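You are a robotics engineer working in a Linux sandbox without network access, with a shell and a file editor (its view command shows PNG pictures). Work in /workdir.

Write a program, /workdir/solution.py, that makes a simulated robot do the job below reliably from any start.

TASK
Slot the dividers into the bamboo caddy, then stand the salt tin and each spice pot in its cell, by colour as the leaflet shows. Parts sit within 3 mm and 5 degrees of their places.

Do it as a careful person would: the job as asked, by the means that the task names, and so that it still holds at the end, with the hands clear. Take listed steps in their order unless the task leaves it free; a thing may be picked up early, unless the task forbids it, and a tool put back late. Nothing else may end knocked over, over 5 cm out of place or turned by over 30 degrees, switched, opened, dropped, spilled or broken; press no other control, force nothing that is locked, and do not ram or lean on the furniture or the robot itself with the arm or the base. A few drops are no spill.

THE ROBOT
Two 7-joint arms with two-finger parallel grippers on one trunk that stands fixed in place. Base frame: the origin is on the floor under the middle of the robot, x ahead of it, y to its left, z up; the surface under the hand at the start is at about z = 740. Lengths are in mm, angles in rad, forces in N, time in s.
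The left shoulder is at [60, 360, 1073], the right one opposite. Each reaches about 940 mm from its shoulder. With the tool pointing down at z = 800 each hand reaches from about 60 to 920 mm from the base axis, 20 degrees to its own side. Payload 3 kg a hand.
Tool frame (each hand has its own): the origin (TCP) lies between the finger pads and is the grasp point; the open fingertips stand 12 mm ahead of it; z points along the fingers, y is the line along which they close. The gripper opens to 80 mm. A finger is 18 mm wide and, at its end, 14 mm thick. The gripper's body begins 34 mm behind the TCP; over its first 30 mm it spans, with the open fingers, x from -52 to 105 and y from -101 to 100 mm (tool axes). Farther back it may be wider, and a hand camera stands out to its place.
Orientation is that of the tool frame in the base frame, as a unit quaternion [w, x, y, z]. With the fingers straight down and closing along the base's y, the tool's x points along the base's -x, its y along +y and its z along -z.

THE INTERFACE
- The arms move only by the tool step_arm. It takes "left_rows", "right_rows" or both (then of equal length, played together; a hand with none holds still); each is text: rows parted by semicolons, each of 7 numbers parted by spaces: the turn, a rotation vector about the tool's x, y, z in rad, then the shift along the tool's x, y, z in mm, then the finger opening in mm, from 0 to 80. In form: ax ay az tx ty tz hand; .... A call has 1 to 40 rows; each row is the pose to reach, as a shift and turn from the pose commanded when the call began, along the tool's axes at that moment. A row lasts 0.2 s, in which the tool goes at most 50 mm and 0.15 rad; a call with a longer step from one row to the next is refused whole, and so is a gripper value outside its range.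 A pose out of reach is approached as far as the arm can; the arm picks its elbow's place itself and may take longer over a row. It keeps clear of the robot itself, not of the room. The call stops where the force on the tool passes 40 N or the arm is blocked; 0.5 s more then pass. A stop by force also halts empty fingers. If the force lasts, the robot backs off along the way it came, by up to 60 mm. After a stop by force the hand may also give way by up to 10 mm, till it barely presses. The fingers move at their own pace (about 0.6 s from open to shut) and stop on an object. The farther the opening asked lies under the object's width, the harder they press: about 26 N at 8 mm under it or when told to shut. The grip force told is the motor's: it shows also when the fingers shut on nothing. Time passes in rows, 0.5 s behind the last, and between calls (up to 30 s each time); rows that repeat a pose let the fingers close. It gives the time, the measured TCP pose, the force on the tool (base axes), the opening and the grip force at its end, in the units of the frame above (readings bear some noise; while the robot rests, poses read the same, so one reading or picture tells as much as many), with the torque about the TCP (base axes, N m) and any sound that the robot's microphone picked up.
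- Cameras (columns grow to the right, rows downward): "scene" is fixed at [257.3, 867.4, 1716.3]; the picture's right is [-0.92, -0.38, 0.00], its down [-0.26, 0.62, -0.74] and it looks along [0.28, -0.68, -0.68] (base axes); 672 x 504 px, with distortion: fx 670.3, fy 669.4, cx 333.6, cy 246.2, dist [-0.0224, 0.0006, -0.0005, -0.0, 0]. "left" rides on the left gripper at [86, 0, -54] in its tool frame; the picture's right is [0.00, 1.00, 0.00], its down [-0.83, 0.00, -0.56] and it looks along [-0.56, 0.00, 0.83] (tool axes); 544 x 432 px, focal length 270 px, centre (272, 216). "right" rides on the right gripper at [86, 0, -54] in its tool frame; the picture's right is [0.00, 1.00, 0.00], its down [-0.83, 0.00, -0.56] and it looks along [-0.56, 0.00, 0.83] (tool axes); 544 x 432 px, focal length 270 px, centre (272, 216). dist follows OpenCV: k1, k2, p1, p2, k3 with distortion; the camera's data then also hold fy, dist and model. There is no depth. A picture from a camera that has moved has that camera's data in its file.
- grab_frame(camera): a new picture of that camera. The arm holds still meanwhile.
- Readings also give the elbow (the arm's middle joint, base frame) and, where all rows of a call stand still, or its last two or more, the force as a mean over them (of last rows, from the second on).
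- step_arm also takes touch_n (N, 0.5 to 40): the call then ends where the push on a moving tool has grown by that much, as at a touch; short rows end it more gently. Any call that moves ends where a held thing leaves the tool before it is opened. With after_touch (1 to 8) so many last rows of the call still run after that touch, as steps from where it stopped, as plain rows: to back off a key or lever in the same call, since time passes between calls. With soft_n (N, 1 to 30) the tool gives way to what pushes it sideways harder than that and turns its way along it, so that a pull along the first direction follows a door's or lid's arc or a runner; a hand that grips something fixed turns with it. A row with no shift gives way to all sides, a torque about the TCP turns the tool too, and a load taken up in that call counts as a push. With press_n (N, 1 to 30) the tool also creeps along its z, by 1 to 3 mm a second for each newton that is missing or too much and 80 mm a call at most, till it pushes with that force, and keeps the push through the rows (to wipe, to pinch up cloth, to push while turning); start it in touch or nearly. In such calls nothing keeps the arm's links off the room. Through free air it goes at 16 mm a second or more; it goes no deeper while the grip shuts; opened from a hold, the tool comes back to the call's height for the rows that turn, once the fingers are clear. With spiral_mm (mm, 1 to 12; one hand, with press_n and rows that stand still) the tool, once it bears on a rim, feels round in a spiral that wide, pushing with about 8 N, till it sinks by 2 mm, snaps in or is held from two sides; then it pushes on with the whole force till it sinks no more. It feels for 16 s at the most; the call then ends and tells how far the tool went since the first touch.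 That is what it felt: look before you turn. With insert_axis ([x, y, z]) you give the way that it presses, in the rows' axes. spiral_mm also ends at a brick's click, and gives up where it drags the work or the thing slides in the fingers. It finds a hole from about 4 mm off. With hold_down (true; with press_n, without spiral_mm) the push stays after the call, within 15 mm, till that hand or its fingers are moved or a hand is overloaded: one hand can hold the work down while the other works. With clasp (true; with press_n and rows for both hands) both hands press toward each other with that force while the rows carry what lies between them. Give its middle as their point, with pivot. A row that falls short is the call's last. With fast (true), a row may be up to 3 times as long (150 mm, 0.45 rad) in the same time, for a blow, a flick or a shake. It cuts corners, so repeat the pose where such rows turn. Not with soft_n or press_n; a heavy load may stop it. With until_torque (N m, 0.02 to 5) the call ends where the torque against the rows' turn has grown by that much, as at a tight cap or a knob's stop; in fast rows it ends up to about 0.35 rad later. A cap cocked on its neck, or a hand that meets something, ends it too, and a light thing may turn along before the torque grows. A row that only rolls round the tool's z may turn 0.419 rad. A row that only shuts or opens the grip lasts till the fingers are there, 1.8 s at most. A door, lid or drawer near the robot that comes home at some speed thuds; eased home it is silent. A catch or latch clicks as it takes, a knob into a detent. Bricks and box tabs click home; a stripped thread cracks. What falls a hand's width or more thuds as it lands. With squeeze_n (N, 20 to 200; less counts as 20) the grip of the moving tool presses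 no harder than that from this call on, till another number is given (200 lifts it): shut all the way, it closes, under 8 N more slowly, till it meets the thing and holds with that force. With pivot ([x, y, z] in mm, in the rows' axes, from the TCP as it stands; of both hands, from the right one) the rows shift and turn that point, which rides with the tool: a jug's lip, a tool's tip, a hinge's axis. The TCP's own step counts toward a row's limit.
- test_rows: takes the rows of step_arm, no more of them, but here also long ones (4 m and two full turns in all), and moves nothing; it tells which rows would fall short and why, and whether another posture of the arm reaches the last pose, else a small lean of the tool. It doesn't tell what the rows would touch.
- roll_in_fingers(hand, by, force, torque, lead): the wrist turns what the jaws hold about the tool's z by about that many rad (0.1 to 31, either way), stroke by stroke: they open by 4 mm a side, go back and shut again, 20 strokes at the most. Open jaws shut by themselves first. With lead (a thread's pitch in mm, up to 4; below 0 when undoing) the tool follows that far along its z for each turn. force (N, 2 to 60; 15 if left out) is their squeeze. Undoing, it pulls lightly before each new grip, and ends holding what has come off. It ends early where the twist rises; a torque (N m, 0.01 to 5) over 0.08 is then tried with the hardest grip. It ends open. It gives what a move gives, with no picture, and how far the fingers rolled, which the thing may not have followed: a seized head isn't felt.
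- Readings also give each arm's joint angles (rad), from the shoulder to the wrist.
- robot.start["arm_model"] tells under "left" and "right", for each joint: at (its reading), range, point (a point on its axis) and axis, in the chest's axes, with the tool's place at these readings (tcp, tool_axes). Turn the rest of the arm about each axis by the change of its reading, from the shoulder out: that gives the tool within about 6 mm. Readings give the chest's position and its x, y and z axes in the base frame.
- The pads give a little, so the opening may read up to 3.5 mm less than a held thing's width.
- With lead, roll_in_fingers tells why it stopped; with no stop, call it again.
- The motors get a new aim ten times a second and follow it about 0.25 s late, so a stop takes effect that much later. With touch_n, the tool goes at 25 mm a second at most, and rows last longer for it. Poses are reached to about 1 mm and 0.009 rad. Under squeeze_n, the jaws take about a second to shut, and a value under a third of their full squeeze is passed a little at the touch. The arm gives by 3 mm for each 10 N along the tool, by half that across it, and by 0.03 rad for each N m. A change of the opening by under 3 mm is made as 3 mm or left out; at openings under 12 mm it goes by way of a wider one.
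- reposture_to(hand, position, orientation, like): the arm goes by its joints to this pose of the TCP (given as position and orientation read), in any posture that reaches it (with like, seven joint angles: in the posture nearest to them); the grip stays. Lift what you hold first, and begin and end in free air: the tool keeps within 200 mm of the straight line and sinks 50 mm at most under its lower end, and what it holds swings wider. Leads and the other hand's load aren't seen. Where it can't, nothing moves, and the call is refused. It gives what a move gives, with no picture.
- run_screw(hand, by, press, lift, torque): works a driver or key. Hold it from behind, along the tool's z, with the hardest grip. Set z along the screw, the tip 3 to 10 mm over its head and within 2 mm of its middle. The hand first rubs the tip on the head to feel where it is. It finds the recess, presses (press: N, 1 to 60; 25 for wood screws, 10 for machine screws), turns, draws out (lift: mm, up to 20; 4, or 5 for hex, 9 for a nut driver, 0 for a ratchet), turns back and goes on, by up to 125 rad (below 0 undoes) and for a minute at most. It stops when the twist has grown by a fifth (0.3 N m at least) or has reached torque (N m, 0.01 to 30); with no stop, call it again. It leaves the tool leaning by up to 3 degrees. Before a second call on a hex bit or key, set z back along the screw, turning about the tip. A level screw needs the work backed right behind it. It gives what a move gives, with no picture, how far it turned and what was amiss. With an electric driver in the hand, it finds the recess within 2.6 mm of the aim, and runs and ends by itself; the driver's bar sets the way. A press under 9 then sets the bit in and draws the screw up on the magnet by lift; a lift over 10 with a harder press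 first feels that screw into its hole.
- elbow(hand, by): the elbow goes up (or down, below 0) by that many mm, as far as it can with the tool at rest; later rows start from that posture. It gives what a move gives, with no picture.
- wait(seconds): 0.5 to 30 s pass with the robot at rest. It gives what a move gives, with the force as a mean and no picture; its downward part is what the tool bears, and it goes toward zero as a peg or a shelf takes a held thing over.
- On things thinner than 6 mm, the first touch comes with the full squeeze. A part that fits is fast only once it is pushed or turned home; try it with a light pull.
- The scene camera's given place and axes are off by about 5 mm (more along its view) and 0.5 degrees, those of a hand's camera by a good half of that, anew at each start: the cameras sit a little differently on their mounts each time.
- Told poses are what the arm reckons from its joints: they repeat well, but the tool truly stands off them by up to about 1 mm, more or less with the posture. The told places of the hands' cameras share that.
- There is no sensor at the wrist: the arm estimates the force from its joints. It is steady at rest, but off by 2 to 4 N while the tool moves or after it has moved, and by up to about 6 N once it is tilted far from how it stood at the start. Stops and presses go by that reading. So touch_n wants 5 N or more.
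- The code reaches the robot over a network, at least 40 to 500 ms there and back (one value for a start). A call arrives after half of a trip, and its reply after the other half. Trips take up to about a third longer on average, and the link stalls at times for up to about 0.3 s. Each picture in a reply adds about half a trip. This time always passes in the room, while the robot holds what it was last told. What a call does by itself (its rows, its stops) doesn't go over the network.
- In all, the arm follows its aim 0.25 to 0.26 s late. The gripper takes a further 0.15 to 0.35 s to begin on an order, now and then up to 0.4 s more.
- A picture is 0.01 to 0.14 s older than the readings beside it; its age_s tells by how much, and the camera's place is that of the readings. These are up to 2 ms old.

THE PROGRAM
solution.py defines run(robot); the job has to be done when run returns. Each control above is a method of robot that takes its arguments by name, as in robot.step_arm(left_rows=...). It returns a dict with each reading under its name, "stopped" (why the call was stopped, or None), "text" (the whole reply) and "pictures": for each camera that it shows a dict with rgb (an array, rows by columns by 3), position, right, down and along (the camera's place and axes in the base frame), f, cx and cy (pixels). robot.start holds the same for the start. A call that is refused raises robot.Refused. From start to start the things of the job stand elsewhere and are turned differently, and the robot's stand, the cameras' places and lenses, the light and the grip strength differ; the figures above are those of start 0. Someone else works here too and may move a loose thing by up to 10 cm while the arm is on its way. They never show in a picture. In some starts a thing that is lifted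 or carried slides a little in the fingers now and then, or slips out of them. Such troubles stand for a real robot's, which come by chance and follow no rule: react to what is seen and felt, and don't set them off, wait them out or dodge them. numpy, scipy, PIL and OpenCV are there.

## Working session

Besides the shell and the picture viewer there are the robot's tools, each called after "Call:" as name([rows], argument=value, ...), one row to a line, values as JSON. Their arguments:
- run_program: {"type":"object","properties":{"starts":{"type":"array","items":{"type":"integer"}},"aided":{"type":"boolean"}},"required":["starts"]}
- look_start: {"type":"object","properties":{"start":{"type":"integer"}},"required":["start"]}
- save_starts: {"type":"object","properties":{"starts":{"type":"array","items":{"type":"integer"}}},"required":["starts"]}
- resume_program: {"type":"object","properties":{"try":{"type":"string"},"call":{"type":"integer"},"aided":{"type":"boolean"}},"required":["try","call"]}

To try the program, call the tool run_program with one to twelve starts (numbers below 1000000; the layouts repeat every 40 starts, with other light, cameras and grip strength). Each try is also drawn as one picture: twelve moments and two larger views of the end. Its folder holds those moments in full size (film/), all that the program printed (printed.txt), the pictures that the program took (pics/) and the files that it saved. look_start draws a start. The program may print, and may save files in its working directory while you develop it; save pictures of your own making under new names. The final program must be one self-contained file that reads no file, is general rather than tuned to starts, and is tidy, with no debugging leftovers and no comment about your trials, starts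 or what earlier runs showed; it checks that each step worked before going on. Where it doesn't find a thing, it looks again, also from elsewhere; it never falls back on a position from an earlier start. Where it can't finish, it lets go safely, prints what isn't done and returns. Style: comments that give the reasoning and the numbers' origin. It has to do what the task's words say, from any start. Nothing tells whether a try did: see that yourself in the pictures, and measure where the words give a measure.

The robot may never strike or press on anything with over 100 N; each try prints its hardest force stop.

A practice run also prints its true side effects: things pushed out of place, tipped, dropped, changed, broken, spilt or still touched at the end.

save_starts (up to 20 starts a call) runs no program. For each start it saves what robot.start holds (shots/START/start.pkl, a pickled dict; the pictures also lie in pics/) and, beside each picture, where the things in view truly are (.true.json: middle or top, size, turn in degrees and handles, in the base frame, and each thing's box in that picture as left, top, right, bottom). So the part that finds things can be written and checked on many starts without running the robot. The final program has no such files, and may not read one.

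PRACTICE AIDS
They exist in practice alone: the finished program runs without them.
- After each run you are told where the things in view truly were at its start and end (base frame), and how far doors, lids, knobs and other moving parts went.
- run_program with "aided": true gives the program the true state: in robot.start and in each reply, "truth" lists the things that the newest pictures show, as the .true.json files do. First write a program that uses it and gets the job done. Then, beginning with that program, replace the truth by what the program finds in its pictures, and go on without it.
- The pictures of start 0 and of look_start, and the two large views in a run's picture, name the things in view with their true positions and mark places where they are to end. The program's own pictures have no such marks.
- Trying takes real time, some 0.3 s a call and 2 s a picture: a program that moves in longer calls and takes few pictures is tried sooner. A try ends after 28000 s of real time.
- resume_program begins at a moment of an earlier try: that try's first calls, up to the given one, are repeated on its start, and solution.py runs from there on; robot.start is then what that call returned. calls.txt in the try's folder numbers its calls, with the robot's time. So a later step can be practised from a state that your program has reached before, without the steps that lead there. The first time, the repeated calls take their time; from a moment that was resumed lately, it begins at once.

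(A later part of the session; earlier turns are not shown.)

Call:
run_program(starts=[65,81,82,83,84,85,86,87,88,89,90,91], aided=true)

```text
start 65: the program ran to its end; ended at 496 s after 286 calls; force stops 0; side effects: none; picture: runs/035_start65/film.png
truly, at the start (base frame, mm): bamboo caddy middle [722.0, 1.0, 763.0], turned -93.0 degrees; long divider middle [627.0, 311.0, 768.0], turned -33.0 degrees; cross divider middle [561.0, 301.0, 768.0], turned -33.0 degrees; cross divider middle [536.0, 264.0, 768.0], turned -33.0 degrees; short divider middle [660.0, 209.0, 768.0], turned -33.0 degrees; paprika pot middle [611.0, -306.0, 783.0], turned -130.0 degrees; turmeric pot middle [851.0, -291.0, 783.0], turned 108.0 degrees; oregano pot middle [710.0, -325.0, 783.0], turned -38.0 degrees; cumin pot middle [554.0, -111.0, 783.0], turned -30.0 degrees; pepper pot middle [638.0, -184.0, 783.0], turned -133.0 degrees; juniper pot middle [431.0, -105.0, 783.0], turned 179.0 degrees; sea salt tin middle [509.0, 55.0, 781.0], turned -105.0 degrees; pulp strainer middle [595.0, -430.0, 755.0], turned -90.0 degrees; divider holder middle [603.0, 274.0, 749.0], turned -123.0 degrees; spouted juice bowl middle [716.0, -521.0, 762.0], turned -102.0 degrees; drip dish middle [555.0, -575.0, 749.0], turned -90.0 degrees
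truly, at the end (base frame, mm): bamboo caddy middle [722.0, -1.0, 763.0], turned -92.0 degrees; long divider middle [722.0, -1.0, 766.0], turned -92.0 degrees; cross divider middle [720.0, -61.0, 766.0], turned -2.0 degrees; cross divider middle [724.0, 59.0, 766.0], turned -2.0 degrees; short divider middle [693.0, 0.0, 766.0], turned -2.0 degrees; paprika pot middle [694.0, 91.0, 789.0], turned -24.0 degrees; turmeric pot middle [692.0, 31.0, 789.0], turned -130.0 degrees; oregano pot middle [692.0, -29.0, 789.0], turned -55.0 degrees; cumin pot middle [689.0, -88.0, 789.0], turned -62.0 degrees; pepper pot middle [754.0, 88.0, 789.0], turned -173.0 degrees; juniper pot middle [749.0, -91.0, 789.0], turned -173.0 degrees; sea salt tin middle [753.0, -2.0, 787.0], turned -92.0 degrees; pulp strainer middle [595.0, -430.0, 755.0], turned -90.0 degrees; drip dish middle [555.0, -575.0, 749.0], turned -90.0 degrees; divider holder middle [602.0, 273.0, 749.0], turned -123.0 degrees
Done.
[286 calls, 92 pictures, robot 495.5 s, real 986 s]

start 81: the program ran to its end; ended at 692 s after 346 calls; force stops 0; side effects: none; picture: runs/035_start81/film.png
truly, at the start (base frame, mm): bamboo caddy middle [680.0, 121.0, 763.0], turned 101.0 degrees; long divider middle [639.0, 437.0, 768.0], turned -14.0 degrees; cross divider middle [579.0, 406.0, 768.0], turned -14.0 degrees; cross divider middle [569.0, 362.0, 768.0], turned -14.0 degrees; short divider middle [703.0, 352.0, 768.0], turned -14.0 degrees; paprika pot middle [631.0, -161.0, 783.0], turned -94.0 degrees; turmeric pot middle [777.0, -83.0, 783.0], turned -118.0 degrees; oregano pot middle [760.0, -177.0, 783.0], turned -173.0 degrees; cumin pot middle [468.0, 2.0, 783.0], turned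 -166.0 degrees; pepper pot middle [601.0, -58.0, 783.0], turned -91.0 degrees; juniper pot middle [537.0, -159.0, 783.0], turned -163.0 degrees; sea salt tin middle [475.0, 149.0, 781.0], turned -133.0 degrees; pulp strainer middle [595.0, -330.0, 755.0], turned -90.0 degrees; spouted juice bowl middle [716.0, -421.0, 762.0], turned -102.0 degrees; divider holder middle [628.0, 393.0, 749.0], turned -104.0 degrees; drip dish middle [555.0, -475.0, 749.0], turned -90.0 degrees
truly, at the end (base frame, mm): bamboo caddy middle [683.0, 120.0, 763.0], turned 101.0 degrees; long divider middle [683.0, 120.0, 766.0], turned -79.0 degrees; cross divider middle [695.0, 61.0, 766.0], turned 11.0 degrees; cross divider middle [672.0, 179.0, 766.0], turned 11.0 degrees; short divider middle [712.0, 125.0, 766.0], turned -169.0 degrees; paprika pot middle [730.0, 36.0, 789.0], turned -21.0 degrees; turmeric pot middle [718.0, 96.0, 789.0], turned -146.0 degrees; oregano pot middle [728.0, -224.0, 765.0], turned 144.0 degrees; cumin pot middle [468.0, 2.0, 783.0], turned -166.0 degrees; pepper pot middle [670.0, 26.0, 789.0], turned -82.0 degrees; juniper pot middle [637.0, 202.0, 789.0], turned -152.0 degrees; sea salt tin middle [654.0, 115.0, 787.0], turned -79.0 degrees; drip dish middle [555.0, -475.0, 749.0], turned -90.0 degrees; pulp strainer middle [597.0, -331.0, 755.0], turned -91.0 degrees; divider holder middle [628.0, 394.0, 749.0], turned -104.0 degrees; drive spindle middle [585.0, -675.0, 766.0], turned -90.0 degrees
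Trouble: the right arm did not arrive: stopped in row 5 (right hand): the held thing left the tool; the commanded pose is now the measured one.
Trouble: something is in the way of the green pot.
Trouble: something is in the way of the green pot.
Trouble: something is in the way of the green pot.
Trouble: something is in the way of the green pot.
Trouble: something is in the way of the green pot.
Trouble: something is in the way of the green pot.
Trouble: something is in the way of the green pot.
Trouble: something is in the way of the green pot.
Trouble: something is in the way of the green pot.
Not done. Not in the caddy: green pot, orange pot
[346 calls, 109 pictures, robot 691.6 s, real 1239 s]

start 82: the program ran to its end; ended at 510 s after 290 calls; force stops 0; side effects: none; picture: runs/035_start82/film.png
truly, at the start (base frame, mm): bamboo caddy middle [655.0, 88.0, 763.0], turned -88.0 degrees; long divider middle [634.0, 359.0, 768.0], turned -7.0 degrees; cross divider middle [579.0, 320.0, 768.0], turned -7.0 degrees; cross divider middle [573.0, 276.0, 768.0], turned -7.0 degrees; short divider middle [708.0, 282.0, 768.0], turned -7.0 degrees; paprika pot middle [499.0, -209.0, 783.0], turned 162.0 degrees; turmeric pot middle [735.0, -146.0, 783.0], turned -78.0 degrees; oregano pot middle [750.0, -309.0, 783.0], turned 73.0 degrees; cumin pot middle [501.0, -44.0, 783.0], turned -177.0 degrees; pepper pot middle [663.0, -133.0, 783.0], turned -86.0 degrees; juniper pot middle [574.0, -135.0, 783.0], turned -100.0 degrees; sea salt tin middle [495.0, 42.0, 781.0], turned 180.0 degrees; divider holder middle [628.0, 314.0, 749.0], turned -97.0 degrees; pulp strainer middle [595.0, -380.0, 755.0], turned -90.0 degrees; leaflet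 middle [936.0, 66.0, 873.0], turned -91.0 degrees
truly, at the end (base frame, mm): bamboo caddy middle [655.0, 88.0, 763.0], turned -88.0 degrees; long divider middle [655.0, 88.0, 766.0], turned -88.0 degrees; cross divider middle [657.0, 28.0, 766.0], turned 2.0 degrees; cross divider middle [653.0, 148.0, 766.0], turned 2.0 degrees; short divider middle [627.0, 87.0, 766.0], turned 2.0 degrees; paprika pot middle [622.0, 176.0, 789.0], turned -130.0 degrees; turmeric pot middle [623.0, 118.0, 789.0], turned 8.0 degrees; oregano pot middle [627.0, 57.0, 789.0], turned 53.0 degrees; cumin pot middle [629.0, -3.0, 789.0], turned 149.0 degrees; pepper pot middle [682.0, 178.0, 789.0], turned -114.0 degrees; juniper pot middle [689.0, -1.0, 789.0], turned -101.0 degrees; sea salt tin middle [685.0, 88.0, 787.0], turned 92.0 degrees; drip dish middle [555.0, -525.0, 749.0], turned -90.0 degrees; pulp strainer middle [595.0, -380.0, 755.0], turned -90.0 degrees; divider holder middle [628.0, 315.0, 749.0], turned -97.0 degrees
Done.
[290 calls, 92 pictures, robot 510.0 s, real 1013 s]

start 83: the program ran to its end; ended at 495 s after 289 calls; force stops 0; side effects: none; picture: runs/035_start83/film.png
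truly, at the start (base frame, mm): bamboo caddy middle [664.0, 116.0, 763.0], turned -88.0 degrees; long divider middle [626.0, 397.0, 768.0], turned -4.0 degrees; cross divider middle [573.0, 356.0, 768.0], turned -4.0 degrees; cross divider middle [570.0, 311.0, 768.0], turned -4.0 degrees; short divider middle [705.0, 324.0, 768.0], turned -4.0 degrees; paprika pot middle [610.0, -186.0, 783.0], turned -66.0 degrees; turmeric pot middle [744.0, -122.0, 783.0], turned 2.0 degrees; oregano pot middle [799.0, -219.0, 783.0], turned 20.0 degrees; cumin pot middle [536.0, 1.0, 783.0], turned -103.0 degrees; pepper pot middle [627.0, -98.0, 783.0], turned -129.0 degrees; juniper pot middle [384.0, -2.0, 783.0], turned -106.0 degrees; sea salt tin middle [537.0, 171.0, 781.0], turned -108.0 degrees; pulp strainer middle [595.0, -330.0, 755.0], turned -90.0 degrees; divider holder middle [623.0, 352.0, 749.0], turned -94.0 degrees; spouted juice bowl middle [716.0, -421.0, 762.0], turned -102.0 degrees; drip dish middle [555.0, -475.0, 749.0], turned -90.0 degrees
truly, at the end (base frame, mm): bamboo caddy middle [665.0, 119.0, 763.0], turned -87.0 degrees; long divider middle [665.0, 119.0, 766.0], turned -87.0 degrees; cross divider middle [668.0, 59.0, 766.0], turned 3.0 degrees; cross divider middle [663.0, 179.0, 766.0], turned 3.0 degrees; short divider middle [637.0, 118.0, 766.0], turned 3.0 degrees; paprika pot middle [632.0, 207.0, 789.0], turned -2.0 degrees; turmeric pot middle [634.0, 148.0, 789.0], turned 87.0 degrees; oregano pot middle [637.0, 88.0, 789.0], turned 2.0 degrees; cumin pot middle [639.0, 29.0, 789.0], turned -131.0 degrees; pepper pot middle [692.0, 210.0, 789.0], turned -126.0 degrees; juniper pot middle [700.0, 30.0, 789.0], turned -101.0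 degrees; sea salt tin middle [696.0, 120.0, 787.0], turned -87.0 degrees; drip dish middle [555.0, -475.0, 749.0], turned -90.0 degrees; pulp strainer middle [595.0, -330.0, 755.0], turned -90.0 degrees; divider holder middle [623.0, 355.0, 749.0], turned -94.0 degrees
Done.
[289 calls, 92 pictures, robot 494.9 s, real 970 s]

start 84: the program ran to its end; ended at 483 s after 294 calls; force stops 0; side effects: none; picture: runs/035_start84/film.png
truly, at the start (base frame, mm): bamboo caddy middle [686.0, -15.0, 763.0], turned -89.0 degrees; long divider middle [684.0, 282.0, 768.0], turned -29.0 degrees; cross divider middle [619.0, 267.0, 768.0], turned -29.0 degrees; cross divider middle [597.0, 227.0, 768.0], turned -29.0 degrees; short divider middle [725.0, 183.0, 768.0], turned -29.0 degrees; paprika pot middle [609.0, -328.0, 783.0], turned -97.0 degrees; turmeric pot middle [796.0, -199.0, 783.0], turned -130.0 degrees; oregano pot middle [782.0, -336.0, 783.0], turned -128.0 degrees; cumin pot middle [529.0, -130.0, 783.0], turned -141.0 degrees; pepper pot middle [678.0, -189.0, 783.0], turned 90.0 degrees; juniper pot middle [426.0, -153.0, 783.0], turned 63.0 degrees; sea salt tin middle [488.0, 45.0, 781.0], turned 44.0 degrees; divider holder middle [663.0, 243.0, 749.0], turned -119.0 degrees; pulp strainer middle [595.0, -480.0, 755.0], turned -90.0 degrees
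truly, at the end (base frame, mm): bamboo caddy middle [686.0, -14.0, 763.0], turned -89.0 degrees; long divider middle [686.0, -14.0, 766.0], turned -89.0 degrees; cross divider middle [687.0, -74.0, 766.0], turned 1.0 degrees; cross divider middle [686.0, 46.0, 766.0], turned 1.0 degrees; short divider middle [658.0, -15.0, 766.0], turned 1.0 degrees; paprika pot middle [656.0, 76.0, 789.0], turned 9.0 degrees; turmeric pot middle [656.0, 17.0, 789.0], turned -33.0 degrees; oregano pot middle [658.0, -43.0, 789.0], turned -147.0 degrees; cumin pot middle [659.0, -104.0, 789.0], turned -164.0 degrees; pepper pot middle [716.0, 76.0, 789.0], turned 101.0 degrees; juniper pot middle [718.0, -103.0, 789.0], turned 85.0 degrees; sea salt tin middle [717.0, -13.0, 787.0], turned 91.0 degrees; pulp strainer middle [595.0, -480.0, 755.0], turned -90.0 degrees; drip dish middle [555.0, -625.0, 749.0], turned -90.0 degrees
Done.
[294 calls, 92 pictures, robot 482.6 s, real 953 s]

start 85: the program ran to its end; ended at 612 s after 318 calls; force stops 0; side effects: none; picture: runs/035_start85/film.png
truly, at the start (base frame, mm): bamboo caddy middle [781.0, 8.0, 763.0], turned -89.0 degrees; long divider middle [708.0, 287.0, 768.0], turned 14.0 degrees; cross divider middle [670.0, 232.0, 768.0], turned 14.0 degrees; cross divider middle [681.0, 188.0, 768.0], turned 14.0 degrees; short divider middle [805.0, 242.0, 768.0], turned 14.0 degrees; paprika pot middle [646.0, -283.0, 783.0], turned 140.0 degrees; turmeric pot middle [786.0, -183.0, 783.0], turned -105.0 degrees; oregano pot middle [773.0, -324.0, 783.0], turned 49.0 degrees; cumin pot middle [638.0, -68.0, 783.0], turned 52.0 degrees; pepper pot middle [685.0, -195.0, 783.0], turned -67.0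 degrees; juniper pot middle [475.0, -47.0, 783.0], turned -83.0 degrees; sea salt tin middle [475.0, 49.0, 781.0], turned 22.0 degrees; pulp strainer middle [645.0, -430.0, 755.0], turned -90.0 degrees; divider holder middle [719.0, 244.0, 749.0], turned -76.0 degrees; drip dish middle [605.0, -575.0, 749.0], turned -90.0 degrees; spouted juice bowl middle [766.0, -521.0, 762.0], turned -102.0 degrees
truly, at the end (base frame, mm): bamboo caddy middle [781.0, 8.0, 763.0], turned -88.0 degrees; long divider middle [781.0, 8.0, 766.0], turned 92.0 degrees; cross divider middle [780.0, 67.0, 766.0], turned 2.0 degrees; cross divider middle [783.0, -52.0, 766.0], turned -178.0 degrees; short divider middle [753.0, 7.0, 766.0], turned 1.0 degrees; paprika pot middle [749.0, 96.0, 789.0], turned 82.0 degrees; turmeric pot middle [751.0, 37.0, 789.0], turned -132.0 degrees; oregano pot middle [753.0, -23.0, 789.0], turned 156.0 degrees; cumin pot middle [755.0, -83.0, 789.0], turned 22.0 degrees; pepper pot middle [808.0, 98.0, 789.0], turned -78.0 degrees; juniper pot middle [814.0, -80.0, 789.0], turned -94.0 degrees; sea salt tin middle [811.0, 7.0, 787.0], turned 91.0 degrees; pulp strainer middle [645.0, -430.0, 755.0], turned -90.0 degrees; drip dish middle [605.0, -575.0, 749.0], turned -90.0 degrees
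Trouble: the black pot is not where it was.
Trouble: the right arm did not arrive: stopped in row 4 (right hand): the held thing left the tool; the commanded pose is now the measured one.
Done.
[318 calls, 99 pictures, robot 611.9 s, real 1157 s]

start 86: the program ran to its end; ended at 465 s after 284 calls; force stops 0; side effects: none; picture: runs/035_start86/film.png
truly, at the start (base frame, mm): bamboo caddy middle [683.0, 2.0, 763.0], turned -91.0 degrees; long divider middle [691.0, 285.0, 768.0], turned -11.0 degrees; cross divider middle [633.0, 250.0, 768.0], turned -11.0 degrees; cross divider middle [625.0, 206.0, 768.0], turned -11.0 degrees; short divider middle [760.0, 203.0, 768.0], turned -11.0 degrees; paprika pot middle [525.0, -316.0, 783.0], turned -144.0 degrees; turmeric pot middle [871.0, -262.0, 783.0], turned 86.0 degrees; oregano pot middle [624.0, -292.0, 783.0], turned 100.0 degrees; cumin pot middle [522.0, -19.0, 783.0], turned 137.0 degrees; pepper pot middle [708.0, -186.0, 783.0], turned 21.0 degrees; juniper pot middle [527.0, -104.0, 783.0], turned -160.0 degrees; sea salt tin middle [479.0, 91.0, 781.0], turned -110.0 degrees; divider holder middle [682.0, 241.0, 749.0], turned -101.0 degrees; pulp strainer middle [595.0, -430.0, 755.0], turned -90.0 degrees; leaflet middle [940.0, 22.0, 873.0], turned -90.0 degrees; spouted juice bowl middle [716.0, -521.0, 762.0], turned -102.0 degrees
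truly, at the end (base frame, mm): bamboo caddy middle [684.0, 3.0, 763.0], turned -91.0 degrees; long divider middle [684.0, 3.0, 766.0], turned -91.0 degrees; cross divider middle [685.0, 62.0, 766.0], turned -1.0 degrees; cross divider middle [683.0, -57.0, 766.0], turned -1.0 degrees; short divider middle [655.0, 3.0, 766.0], turned -1.0 degrees; paprika pot middle [655.0, 94.0, 789.0], turned -49.0 degrees; turmeric pot middle [655.0, 33.0, 789.0], turned 39.0 degrees; oregano pot middle [653.0, -26.0, 789.0], turned -163.0 degrees; cumin pot middle [654.0, -87.0, 789.0], turned 107.0 degrees; pepper pot middle [716.0, 93.0, 789.0], turned 46.0 degrees; juniper pot middle [713.0, -86.0, 789.0], turned -142.0 degrees; sea salt tin middle [714.0, 3.0, 787.0], turned -90.0 degrees; pulp strainer middle [595.0, -430.0, 755.0], turned -90.0 degrees; drip dish middle [555.0, -575.0, 749.0], turned -90.0 degrees
Done.
[284 calls, 92 pictures, robot 465.4 s, real 933 s]

start 87: the program ran to its end; ended at 538 s after 326 calls; force stops 0; side effects: none; picture: runs/035_start87/film.png
truly, at the start (base frame, mm): bamboo caddy middle [707.0, 8.0, 763.0], turned -78.0 degrees; long divider middle [599.0, 307.0, 768.0], turned -19.0 degrees; cross divider middle [537.0, 281.0, 768.0], turned -19.0 degrees; cross divider middle [522.0, 239.0, 768.0], turned -19.0 degrees; short divider middle [655.0, 217.0, 768.0], turned -19.0 degrees; paprika pot middle [604.0, -310.0, 783.0], turned -37.0 degrees; turmeric pot middle [749.0, -189.0, 783.0], turned 49.0 degrees; oregano pot middle [693.0, -275.0, 783.0], turned 32.0 degrees; cumin pot middle [405.0, -118.0, 783.0], turned -31.0 degrees; pepper pot middle [541.0, -115.0, 783.0], turned -161.0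 degrees; juniper pot middle [437.0, -220.0, 783.0], turned -84.0 degrees; sea salt tin middle [491.0, -29.0, 781.0], turned -11.0 degrees; divider holder middle [584.0, 265.0, 749.0], turned -109.0 degrees; pulp strainer middle [595.0, -430.0, 755.0], turned -90.0 degrees; spouted juice bowl middle [716.0, -521.0, 762.0], turned -102.0 degrees; drip dish middle [555.0, -575.0, 749.0], turned -90.0 degrees
truly, at the end (base frame, mm): bamboo caddy middle [707.0, 9.0, 763.0], turned -79.0 degrees; long divider middle [707.0, 9.0, 766.0], turned -79.0 degrees; cross divider middle [718.0, -50.0, 766.0], turned -169.0 degrees; cross divider middle [695.0, 68.0, 766.0], turned 11.0 degrees; short divider middle [679.0, 3.0, 766.0], turned 11.0 degrees; paprika pot middle [660.0, 91.0, 789.0], turned -64.0 degrees; turmeric pot middle [673.0, 34.0, 789.0], turned 29.0 degrees; oregano pot middle [684.0, -26.0, 789.0], turned 19.0 degrees; cumin pot middle [696.0, -85.0, 789.0], turned -46.0 degrees; pepper pot middle [719.0, 103.0, 789.0], turned -155.0 degrees; juniper pot middle [755.0, -73.0, 789.0], turned -69.0 degrees; sea salt tin middle [736.0, 14.0, 787.0], turned -78.0 degrees; pulp strainer middle [595.0, -430.0, 755.0], turned -90.0 degrees; drip dish middle [555.0, -575.0, 749.0], turned -90.0 degrees; divider holder middle [584.0, 265.0, 749.0], turned -109.0 degrees
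Trouble: the right cross divider has caught on the rim.
Trouble: the yellow pot is not where it was.
Done.
[326 calls, 103 pictures, robot 538.1 s, real 1068 s]

start 88: the program ran to its end; ended at 524 s after 314 calls; force stops 0; side effects: none; picture: runs/035_start88/film.png
truly, at the start (base frame, mm): bamboo caddy middle [757.0, 177.0, 763.0], turned -84.0 degrees; long divider middle [674.0, 480.0, 768.0], turned -29.0 degrees; cross divider middle [609.0, 465.0, 768.0], turned -29.0 degrees; cross divider middle [587.0, 426.0, 768.0], turned -29.0 degrees; short divider middle [714.0, 381.0, 768.0], turned -29.0 degrees; paprika pot middle [742.0, -114.0, 783.0], turned -102.0 degrees; turmeric pot middle [819.0, -43.0, 783.0], turned -101.0 degrees; oregano pot middle [837.0, -181.0, 783.0], turned 144.0 degrees; cumin pot middle [623.0, 175.0, 783.0], turned 155.0 degrees; pepper pot middle [658.0, -39.0, 783.0], turned -91.0 degrees; juniper pot middle [570.0, -118.0, 783.0], turned -147.0 degrees; sea salt tin middle [463.0, 232.0, 781.0], turned -18.0 degrees; pulp strainer middle [645.0, -280.0, 755.0], turned -90.0 degrees; divider holder middle [652.0, 441.0, 749.0], turned -119.0 degrees; spouted juice bowl middle [766.0, -371.0, 762.0], turned -102.0 degrees; drip dish middle [605.0, -425.0, 749.0], turned -90.0 degrees
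truly, at the end (base frame, mm): bamboo caddy middle [758.0, 177.0, 763.0], turned -84.0 degrees; long divider middle [758.0, 177.0, 766.0], turned -85.0 degrees; cross divider middle [764.0, 118.0, 766.0], turned 6.0 degrees; cross divider middle [752.0, 237.0, 766.0], turned 6.0 degrees; short divider middle [729.0, 175.0, 766.0], turned 6.0 degrees; paprika pot middle [719.0, 263.0, 789.0], turned -94.0 degrees; turmeric pot middle [726.0, 204.0, 789.0], turned -104.0 degrees; oregano pot middle [732.0, 145.0, 789.0], turned 122.0 degrees; cumin pot middle [737.0, 85.0, 789.0], turned 176.0 degrees; pepper pot middle [780.0, 270.0, 789.0], turned -79.0 degrees; juniper pot middle [797.0, 90.0, 789.0], turned -125.0 degrees; sea salt tin middle [788.0, 180.0, 787.0], turned -85.0 degrees; drip dish middle [605.0, -425.0, 749.0], turned -90.0 degrees; divider holder middle [651.0, 438.0, 749.0], turned -118.0 degrees
Trouble: the left arm did not arrive: stopped in row 9 (left hand): the held thing left the tool; the commanded pose is now the measured one.
Trouble: the left arm did not arrive: stopped in row 4 (left hand): the held thing left the tool; the commanded pose is now the measured one.
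Done.
[314 calls, 100 pictures, robot 524.1 s, real 1008 s]

start 89: the program ran to its end; ended at 512 s after 290 calls; force stops 0; side effects: none; picture: runs/035_start89/film.png
truly, at the start (base frame, mm): bamboo caddy middle [654.0, 39.0, 763.0], turned -83.0 degrees; long divider middle [643.0, 345.0, 768.0], turned 16.0 degrees; cross divider middle [607.0, 288.0, 768.0], turned 16.0 degrees; cross divider middle [619.0, 245.0, 768.0], turned 16.0 degrees; short divider middle [741.0, 303.0, 768.0], turned 16.0 degrees; paprika pot middle [631.0, -292.0, 783.0], turned -74.0 degrees; turmeric pot middle [764.0, -191.0, 783.0], turned -130.0 degrees; oregano pot middle [713.0, -291.0, 783.0], turned -131.0 degrees; cumin pot middle [525.0, -61.0, 783.0], turned 112.0 degrees; pepper pot middle [621.0, -149.0, 783.0], turned 102.0 degrees; juniper pot middle [384.0, -188.0, 783.0], turned -124.0 degrees; sea salt tin middle [468.0, 133.0, 781.0], turned 55.0 degrees; divider holder middle [655.0, 301.0, 749.0], turned -74.0 degrees; pulp strainer middle [595.0, -430.0, 755.0], turned -90.0 degrees; spouted juice bowl middle [716.0, -521.0, 762.0], turned -102.0 degrees
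truly, at the end (base frame, mm): bamboo caddy middle [654.0, 39.0, 763.0], turned -83.0 degrees; long divider middle [654.0, 39.0, 766.0], turned -83.0 degrees; cross divider middle [646.0, 98.0, 766.0], turned 7.0 degrees; cross divider middle [662.0, -21.0, 766.0], turned 7.0 degrees; short divider middle [625.0, 35.0, 766.0], turned 7.0 degrees; paprika pot middle [612.0, 125.0, 789.0], turned -94.0 degrees; turmeric pot middle [621.0, 66.0, 789.0], turned -158.0 degrees; oregano pot middle [628.0, 6.0, 789.0], turned 161.0 degrees; cumin pot middle [635.0, -54.0, 789.0], turned 82.0 degrees; pepper pot middle [674.0, 133.0, 789.0], turned 109.0 degrees; juniper pot middle [695.0, -47.0, 789.0], turned -97.0 degrees; sea salt tin middle [683.0, 43.0, 787.0], turned 97.0 degrees; pulp strainer middle [595.0, -430.0, 755.0], turned -90.0 degrees; drip dish middle [555.0, -575.0, 749.0], turned -90.0 degrees
Done.
[290 calls, 92 pictures, robot 511.8 s, real 1014 s]

start 90: the program ran to its end; ended at 511 s after 311 calls; force stops 0; side effects: none; picture: runs/035_start90/film.png
truly, at the start (base frame, mm): bamboo caddy middle [707.0, 124.0, 763.0], turned -86.0 degrees; long divider middle [672.0, 434.0, 768.0], turned -5.0 degrees; cross divider middle [619.0, 394.0, 768.0], turned -5.0 degrees; cross divider middle [615.0, 349.0, 768.0], turned -5.0 degrees; short divider middle [750.0, 361.0, 768.0], turned -5.0 degrees; paprika pot middle [592.0, -203.0, 783.0], turned 111.0 degrees; turmeric pot middle [732.0, -90.0, 783.0], turned -164.0 degrees; oregano pot middle [677.0, -173.0, 783.0], turned -173.0 degrees; cumin pot middle [511.0, 57.0, 783.0], turned -99.0 degrees; pepper pot middle [626.0, -80.0, 783.0], turned 144.0 degrees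; juniper pot middle [481.0, -29.0, 783.0], turned -22.0 degrees; sea salt tin middle [571.0, 240.0, 781.0], turned 87.0 degrees; divider holder middle [669.0, 389.0, 749.0], turned -95.0 degrees; pulp strainer middle [595.0, -330.0, 755.0], turned -90.0 degrees; spouted juice bowl middle [716.0, -421.0, 762.0], turned -102.0 degrees; drip dish middle [555.0, -475.0, 749.0], turned -90.0 degrees
truly, at the end (base frame, mm): bamboo caddy middle [705.0, 125.0, 763.0], turned -86.0 degrees; long divider middle [705.0, 125.0, 766.0], turned -86.0 degrees; cross divider middle [701.0, 185.0, 766.0], turned 4.0 degrees; cross divider middle [709.0, 65.0, 766.0], turned 4.0 degrees; short divider middle [676.0, 122.0, 766.0], turned 4.0 degrees; paprika pot middle [669.0, 213.0, 789.0], turned -179.0 degrees; turmeric pot middle [674.0, 153.0, 789.0], turned 153.0 degrees; oregano pot middle [677.0, 93.0, 789.0], turned 157.0 degrees; cumin pot middle [682.0, 34.0, 789.0], turned -143.0 degrees; pepper pot middle [730.0, 217.0, 789.0], turned 154.0 degrees; juniper pot middle [740.0, 36.0, 789.0], turned -4.0 degrees; sea salt tin middle [735.0, 127.0, 787.0], turned 94.0 degrees; drip dish middle [555.0, -475.0, 749.0], turned -90.0 degrees; pulp strainer middle [595.0, -330.0, 755.0], turned -90.0 degrees
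Trouble: the right cross divider has caught on the rim.
Done.
[311 calls, 100 pictures, robot 511.2 s, real 1033 s]

start 91: the program ran to its end; ended at 484 s after 283 calls; force stops 0; side effects: none; picture: runs/035_start91/film.png
truly, at the start (base frame, mm): bamboo caddy middle [757.0, -42.0, 763.0], turned -91.0 degrees; long divider middle [736.0, 252.0, 768.0], turned 22.0 degrees; cross divider middle [707.0, 192.0, 768.0], turned 22.0 degrees; cross divider middle [724.0, 150.0, 768.0], turned 22.0 degrees; short divider middle [839.0, 222.0, 768.0], turned 22.0 degrees; paprika pot middle [811.0, -385.0, 783.0], turned 122.0 degrees; turmeric pot middle [863.0, -213.0, 783.0], turned -1.0 degrees; oregano pot middle [874.0, -295.0, 783.0], turned -168.0 degrees; cumin pot middle [590.0, -138.0, 783.0], turned -137.0 degrees; pepper pot middle [781.0, -266.0, 783.0], turned -62.0 degrees; juniper pot middle [673.0, -233.0, 783.0], turned -83.0 degrees; sea salt tin middle [586.0, -22.0, 781.0], turned -179.0 degrees; pulp strainer middle [695.0, -480.0, 755.0], turned -90.0 degrees; divider holder middle [753.0, 211.0, 749.0], turned -68.0 degrees; drip dish middle [655.0, -625.0, 749.0], turned -90.0 degrees; spouted juice bowl middle [816.0, -571.0, 762.0], turned -102.0 degrees
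truly, at the end (base frame, mm): bamboo caddy middle [757.0, -42.0, 763.0], turned -91.0 degrees; long divider middle [757.0, -42.0, 766.0], turned 89.0 degrees; cross divider middle [757.0, 18.0, 766.0], turned 179.0 degrees; cross divider middle [756.0, -101.0, 766.0], turned -1.0 degrees; short divider middle [728.0, -42.0, 766.0], turned -1.0 degrees; paprika pot middle [729.0, 49.0, 789.0], turned 80.0 degrees; turmeric pot middle [728.0, -11.0, 789.0], turned 20.0 degrees; oregano pot middle [725.0, -70.0, 789.0], turned -21.0 degrees; cumin pot middle [727.0, -130.0, 789.0], turned -164.0 degrees; pepper pot middle [789.0, 47.0, 789.0], turned -49.0 degrees; juniper pot middle [785.0, -132.0, 789.0], turned -61.0 degrees; sea salt tin middle [788.0, -41.0, 787.0], turned -91.0 degrees
Done.
[283 calls, 92 pictures, robot 483.8 s, real 960 s]
```

```bash
cd /workdir && ls runs | tail -5 && wc -l parts/* 2>/dev/null; ls; cat build.sh
```

```text
035_start87
035_start88
035_start89
035_start90
035_start91
   165 parts/10_geometry.py
   118 parts/20_parts.py
   257 parts/30_vision.py
   134 parts/35_search.py
   196 parts/40_arm.py
   195 parts/50_plan.py
   246 parts/55_bench.py
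   605 parts/60_job.py
  1916 total
build.sh
dev
parts
pics
runs
shots
solution.py
start0
tab.py
#!/bin/bash
# build.sh [final | resume RUN PIC]
cd /workdir
python - "$@" <<'PY'
import glob,sys,pickle,base64
s='\n\n\n'.join(open(f).read().strip('\n') for f in sorted(glob.glob('parts/*.py')))+'\n'
if 'final' not in sys.argv: s+=open('dev/debug.py').read()
if 'resume' in sys.argv:
    S=pickle.load(open(f'runs/{sys.argv[2]}/shots.pkl','rb')); i=int(sys.argv[3]); d={k:v for k,v in S[i].items() if k not in('png','data','truth')}
    d.setdefault('origin',None); d['cams']={x['hand']:(x['seat'],x['error'],x['grey']) for x in S}
    s=s.replace('#RESUME','_RESUME = %r'%base64.b64encode(pickle.dumps(d))); print('resume at call',d['call'],'- 1')
compile(s,'solution.py','exec'); open('solution.py','w').write(s); print(len(s.splitlines()),'lines')
PY
```

```bash
cd /workdir && wc -l runs/035_start81/log.txt && grep -n "green" runs/035_start81/log.txt | head -40 | cut -c1-220
```

```text
768 runs/035_start81/log.txt
18:     search pot green pics[0, 1, 2, 3] 0.4s L0.80 S0.86 n285 lean 0 at [ 757.31 -175.52  739.84] -3
50:     fit pot green pics[0, 1, 2, 3] S0.99 n326 moved [ 2.54 -0.99  0.07] [-0.01 -0.01  0.  ] err [-0.23  0.38 -0.09] dyaw -9.5 
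569:PICK green pot right 
570:GRASP green pot right 
573:     fit pot green pics[80] S0.97 n90 moved [ 0.91 -0.66 -0.35] [ 0.   -0.03  0.  ] err [ 0.64 -0.32 -0.44] dyaw -9.5 
577:     fit pot green pics[81] S0.93 n87 moved [-0.19  0.25  0.24] [-0.01 -0.02 -0.  ] err [ 0.44 -0.05 -0.2 ] dyaw -9.5 
592:     search pot green pics[82, 83] 0.5s L0.66 S0.97 n186 lean 90 at [ 752.54 -188.89  765.05] -35
593:PICK green pot right 
594:GRASP green pot right 
597:     fit pot green pics[84] S0.96 n88 moved [ 0.39  0.   -0.41] [ 0.   -0.13  0.  ] err [0.32 0.08 0.06] dyaw 0.8 
600:PRINT Trouble: something is in the way of the green pot.
615:     fit pot green pics[85, 86] S0.98 n191 moved [-0.52  0.09  0.4 ] [ 0.   -0.07  0.  ] err [-0.37  0.08  0.15] dyaw 0.8 
618:PICK green pot right 
619:GRASP green pot right 
622:     fit pot green pics[87] S0.91 n84 moved [ 0.55  0.01 -0.25] [0.01 0.11 0.  ] err [ 0.29 -0.09  0.14] dyaw 0.9 
625:PRINT Trouble: something is in the way of the green pot.
635:     fit pot green pics[88, 89] S0.98 n190 moved [-0.43  0.07  0.28] [ 0.  -0.1  0. ] err [-0.28 -0.03  0.21] dyaw 0.8 
638:PICK green pot right 
639:GRASP green pot right 
642:     fit pot green pics[90] S0.93 n86 moved [ 0.5  -0.04 -0.59] [0.01 0.08 0.  ] err [0.52 0.12 0.17] dyaw 0.9 
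645:PRINT Trouble: something is in the way of the green pot.
655:     fit pot green pics[91, 92] S0.98 n191 moved [-0.57  0.06  0.62] [ 0.   -0.13  0.  ] err [-0.39  0.    0.22] dyaw 0.7 
658:PICK green pot right 
659:GRASP green pot right 
662:     fit pot green pics[93] S0.95 n87 moved [ 0.49  0.03 -0.44] [0.   0.11 0.  ] err [0.34 0.02 0.24] dyaw 0.8 
665:PRINT Trouble: something is in the way of the green pot.
675:     fit pot green pics[94, 95] S0.99 n192 moved [-0.4  -0.    0.45] [ 0.01 -0.08  0.  ] err [-0.3  -0.08  0.24] dyaw 0.8 
678:PICK green pot right 
679:GRASP green pot right 
682:     fit pot green pics[96] S0.96 n88 moved [ 0.43  0.07 -0.47] [0.01 0.06 0.  ] err [0.36 0.03 0.3 ] dyaw 0.8 
685:PRINT Trouble: something is in the way of the green pot.
695:     fit pot green pics[97, 98] S0.99 n192 moved [-0.6   0.07  0.33] [-0.   -0.03  0.  ] err [-0.34  0.12  0.37] dyaw 0.8 
698:PICK green pot right 
699:GRASP green pot right 
702:     fit pot green pics[99] S0.93 n86 moved [ 0.67 -0.04 -0.42] [0.01 0.08 0.  ] err [0.5  0.04 0.32] dyaw 0.9 
705:PRINT Trouble: something is in the way of the green pot.
715:     fit pot green pics[100, 101] S0.99 n193 moved [-0.64 -0.07  0.38] [ 0.01 -0.04  0.  ] err [-0.27  0.11  0.25] dyaw 0.8 
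718:PICK green pot right 
719:GRASP green pot right 
722:     fit pot green pics[102] S0.93 n86 moved [ 0.7   0.04 -0.12] [0.01 0.01 0.  ] err [ 0.38 -0.2   0.28] dyaw 0.8 
```

```bash
cd /workdir && sed -n 565,630p runs/035_start81/log.txt | cut -c1-240; cat runs/035_start81/printed.txt | tail -15 | cut -c1-200
```

```text
  #248 PIC 79 right 
     fit caddy wood pics[79] S0.91 n203 moved [ 0.12  0.01 -0.22] [0.01 0.01 0.01] err [-0.02  0.16 -0.25] dyaw 0.0 
CHECK_SEAT yellow pot  
     fit pot yellow pics[79] S0.96 n49 moved [-0.45 -0.95  0.3 ] [-0.27 -0.12 -0.  ] err [-0.58 -0.06  0.07] dyaw -53.0 
PICK green pot right 
GRASP green pot right 
  #249 t454.7 r n10 last[-0.063 -0.185 -0.285 144 -234 -29.7 62]  [760.2, -177.5, 876.1] w 62.0 F [-1.7, 0.0, -1.3] q[0.3 0.7 -0.1 1.7 0.6 0.6 -1.2] 
  #250 PIC 80 right 
     fit pot green pics[80] S0.97 n90 moved [ 0.91 -0.66 -0.35] [ 0.   -0.03  0.  ] err [ 0.64 -0.32 -0.44] dyaw -9.5 
  #251 t456.2 r n2 last[0 -0 -0 0.133 -1.08 -0.048 62]  [760.8, -177.6, 876.0] w 62.0 F [-0.3, -0.4, -1.3] q[0.3 0.7 -0.1 1.7 0.6 0.6 -1.2] 
  #252 t459.1 r n11 last[-0 -0 -0 17.9 0.053 48.9 62] {'touch_n': 7.0} [760.9, -177.7, 824.5] w 62.0 F [-1.7, 0.4, 0.0] q[0.3 0.8 -0.1 1.6 0.6 0.5 -1.2] 
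  #253 PIC 81 right 
     fit pot green pics[81] S0.93 n87 moved [-0.19  0.25  0.24] [-0.01 -0.02 -0.  ] err [ 0.44 -0.05 -0.2 ] dyaw -9.5 
  #254 t461.6 r n2 last[-0 -0 -0 -0 -0 0 0]  [760.9, -177.9, 824.0] w 37.2 F [-1.8, 0.2, 0.4] q[0.3 0.8 -0.1 1.6 0.6 0.5 -1.2] 
  #255 t463.1 r n10 last[-0 -0 -0 -41.8 -0.125 -115 0]  [761.1, -178.0, 887.3] w 27.0 F [-1.3, -0.2, -0.9] q[0.4 0.7 -0.1 1.7 0.6 0.6 -1.2] STOP stopped in row 5 (right hand): the held thing left the tool; the commanded pose is now the meas
PRINT Trouble: the right arm did not arrive: stopped in row 5 (right hand): the held thing left the tool; the commanded pose is now the measured one.
RECOVER 
  #256 t464.2 r n2 last[-0 -0 -0 0 0 0 0]  [761.1, -178.0, 886.9] w 0.0 F [-1.0, 1.3, -0.4] q[0.3 0.7 -0.1 1.7 0.6 0.6 -1.2] 
  #257 t465.3 r n2 last[-0 -0 -0 0 0 0 0]  [761.2, -178.0, 886.9] w 0.0 F [-1.0, 1.2, -0.4] q[0.3 0.7 -0.1 1.7 0.6 0.6 -1.2] 
LOOK_AGAIN 
  #258 t468.7 r n13 last[0.19 0.31 1.09 -21 43 -121 80]  [713.6, -172.3, 1008.3] w 80.0 F [-0.1, -0.4, -1.4] q[0.7 0.5 -0.5 1.6 0.3 1.1 0.2] 
  #259 PIC 82 right 
  #260 t472.6 r n14 last[-0 -0 -1.57 -47.5 -48.5 0 80]  [756.3, -226.3, 1008.2] w 80.0 F [-0.7, 1.5, -1.5] q[0.4 0.6 -0.3 1.4 0.2 1.2 -1.4] 
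  #261 PIC 83 right 
     fit caddy wood pics[82, 83] S0.95 n574 moved [-0.02  0.63 -0.12] [-0.01 -0.02 -0.02] err [-0.64  0.01 -0.37] dyaw 0.0 
     fit pot orange pics[82, 83] S1.00 n97 moved [ 1.39 -1.65  0.02] [-0.01 -0.01 -0.  ] err [ 0.54 -1.22 -0.17] dyaw -23.1 
     fit leaflet None pics[82, 83] S0.98 n151 moved [ 0.48 -0.55 -0.04] [ 0.01 -0.    0.39] err [143.92 107.29  85.66] dyaw 55.5 
     search pot green pics[82, 83] 0.5s L0.66 S0.97 n186 lean 90 at [ 752.54 -188.89  765.05] -35
PICK green pot right 
GRASP green pot right 
  #262 t479.4 r n10 last[0.135 -0.512 0.505 36.5 48.4 132 62]  [704.4, -257.9, 876.5] w 62.0 F [-2.0, 0.7, 0.1] q[0.2 0.5 -0.1 2.0 1.0 0.5 -1.7] 
  #263 PIC 84 right 
     fit pot green pics[84] S0.96 n88 moved [ 0.39  0.   -0.41] [ 0.   -0.13  0.  ] err [0.32 0.08 0.06] dyaw 0.8 
  #264 t481.0 r n2 last[0.001 -0 0.002 -0.356 -0.198 0.206 62]  [704.4, -257.5, 876.8] w 62.0 F [-1.3, 0.1, 0.4] q[0.2 0.5 -0.1 2.0 1.0 0.5 -1.7] 
  #265 t486.4 r n23 last[0 -0 0 55.9 0.002 96.8 62] {'touch_n': 7.0} [705.0, -256.8, 774.8] w 62.0 F [-3.1, 0.7, 2.2] q[0.1 0.7 0.0 1.9 1.2 0.4 -1.9] STOP stopped in row 23 (right hand): the force on the tool changed by as much as was asked
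PRINT Trouble: something is in the way of the green pot.
RECOVER 
  #266 t487.5 r n2 last[0 0 0 0 -0 0 62]  [705.1, -256.9, 774.9] w 62.0 F [-2.5, 0.8, 1.7] q[0.1 0.7 0.0 1.9 1.2 0.4 -1.9] 
  #267 t489.9 r n8 last[0 0 0 -50.5 0.117 -88.8 62]  [704.7, -257.7, 876.9] w 62.0 F [-1.2, 0.0, -1.7] q[0.2 0.5 -0.1 2.0 1.0 0.5 -1.7] 
LOOK_AGAIN 
  #268 t494.0 r n16 last[0.297 0.458 1.12 -48.2 44 -124 80]  [656.9, -248.8, 1008.6] w 80.0 F [-1.0, 0.5, -0.7] q[0.8 0.3 -0.7 1.9 0.2 1.0 0.2] 
  #269 PIC 85 right 
  #270 t497.9 r n14 last[-0 -0 -1.57 -47.5 -48.5 0 80]  [694.9, -305.5, 1008.3] w 80.0 F [-0.9, 0.1, -1.1] q[0.5 0.4 -0.5 1.8 0.2 1.0 -1.4] 
  #271 PIC 86 right 
     fit caddy wood pics[85, 86] S0.84 n489 moved [0.27 0.21 0.02] [-0.03 -0.02 -0.04] err [-0.91  0.22 -0.35] dyaw -0.0 
     fit caddy None pics[85, 86] S0.84 n489 moved [0.27 0.21 0.02] [-0.03 -0.02 -0.04] err [-0.91  0.22 -0.35] dyaw -0.0 
     fit caddy wood pics[85, 86] S0.84 n489 moved [6.27 0.21 0.02] [-0.03 -0.02 -0.04] err [-0.91  0.22 -0.34] dyaw -0.0 
     fit caddy None pics[85, 86] S0.84 n489 moved [6.27 0.21 0.02] [-0.03 -0.02 -0.04] err [-0.91  0.22 -0.35] dyaw -0.0 
     fit caddy wood pics[85, 86] S0.84 n489 moved [-5.72  0.21  0.02] [-0.03 -0.02 -0.04] err [-0.91  0.23 -0.35] dyaw -0.0 
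     fit caddy None pics[85, 86] S0.84 n489 moved [-5.73  0.21  0.02] [-0.03 -0.02 -0.04] err [-0.91  0.23 -0.35] dyaw -0.0 
     fit pot green pics[85, 86] S0.98 n191 moved [-0.52  0.09  0.4 ] [ 0.   -0.07  0.  ] err [-0.37  0.08  0.15] dyaw 0.8 
     fit pot orange pics[85, 86] S1.00 n58 moved [-0.68  0.13  0.07] [-0.   -0.01  0.  ] err [-0.12 -0.98 -0.1 ] dyaw -23.1 
     fit leaflet None pics[85, 86] S0.98 n121 moved [ 0.03 -0.22 -0.03] [-0.    0.01 -0.05] err [143.7  107.17  85.63] dyaw 55.5 
PICK green pot right 
GRASP green pot right 
  #272 t504.8 r n9 last[0.111 -0.516 0.415 -47.4 0.309 132 62]  [703.8, -258.2, 876.2] w 62.0 F [-1.9, -0.7, 0.4] q[0.3 0.5 -0.2 2.0 1.1 0.5 -1.7] 
  #273 PIC 87 right 
     fit pot green pics[87] S0.91 n84 moved [ 0.55  0.01 -0.25] [0.01 0.11 0.  ] err [ 0.29 -0.09  0.14] dyaw 0.9 
  #274 t506.4 r n2 last[-0.001 -0 -0.002 -0.215 -0.712 0.124 62]  [704.2, -259.1, 876.6] w 62.0 F [-2.2, 0.3, -0.2] q[0.3 0.5 -0.2 2.0 1.1 0.5 -1.7] 
  #275 t511.8 r n23 last[-0 -0 0 55.8 0.003 96.5 62] {'touch_n': 7.0} [705.1, -259.0, 774.5] w 62.0 F [-0.9, -0.4, 0.5] q[0.2 0.7 -0.1 1.9 1.2 0.4 -1.9] STOP stopped in row 23 (right hand): the force on the tool changed by as much as was as
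PRINT Trouble: something is in the way of the green pot.
RECOVER 
  #276 t513.0 r n2 last[-0 0 0 0 0 0 62]  [705.0, -258.5, 774.9] w 62.0 F [-1.9, -0.7, 0.3] q[0.2 0.7 -0.1 1.9 1.2 0.4 -1.9] 
  #277 t515.3 r n8 last[-0 0 0 -50.5 -0.281 -89.2 62]  [704.6, -258.9, 876.1] w 62.0 F [-1.8, -0.1, -0.1] q[0.3 0.5 -0.2 2.0 1.1 0.5 -1.7] 
LOOK_AGAIN 
  #278 t519.6 r n16 last[0.293 0.458 1.12 -48.1 43.6 -124 80]  [655.9, -251.0, 1007.8] w 80.0 F [-1.9, -0.4, -1.5] q[0.9 0.3 -0.8 1.9 0.3 1.0 0.2] 
Trouble: the right arm did not arrive: stopped in row 5 (right hand): the held thing left the tool; the commanded pose is now the measured one.
Trouble: something is in the way of the green pot.
Trouble: something is in the way of the green pot.
Trouble: something is in the way of the green pot.
Trouble: something is in the way of the green pot.
Trouble: something is in the way of the green pot.
Trouble: something is in the way of the green pot.
Trouble: something is in the way of the green pot.
Trouble: something is in the way of the green pot.
Trouble: something is in the way of the green pot.
Not done. Not in the caddy: green pot, orange pot
[346 calls, 109 pictures, robot 691.6 s, real 1239 s]
```

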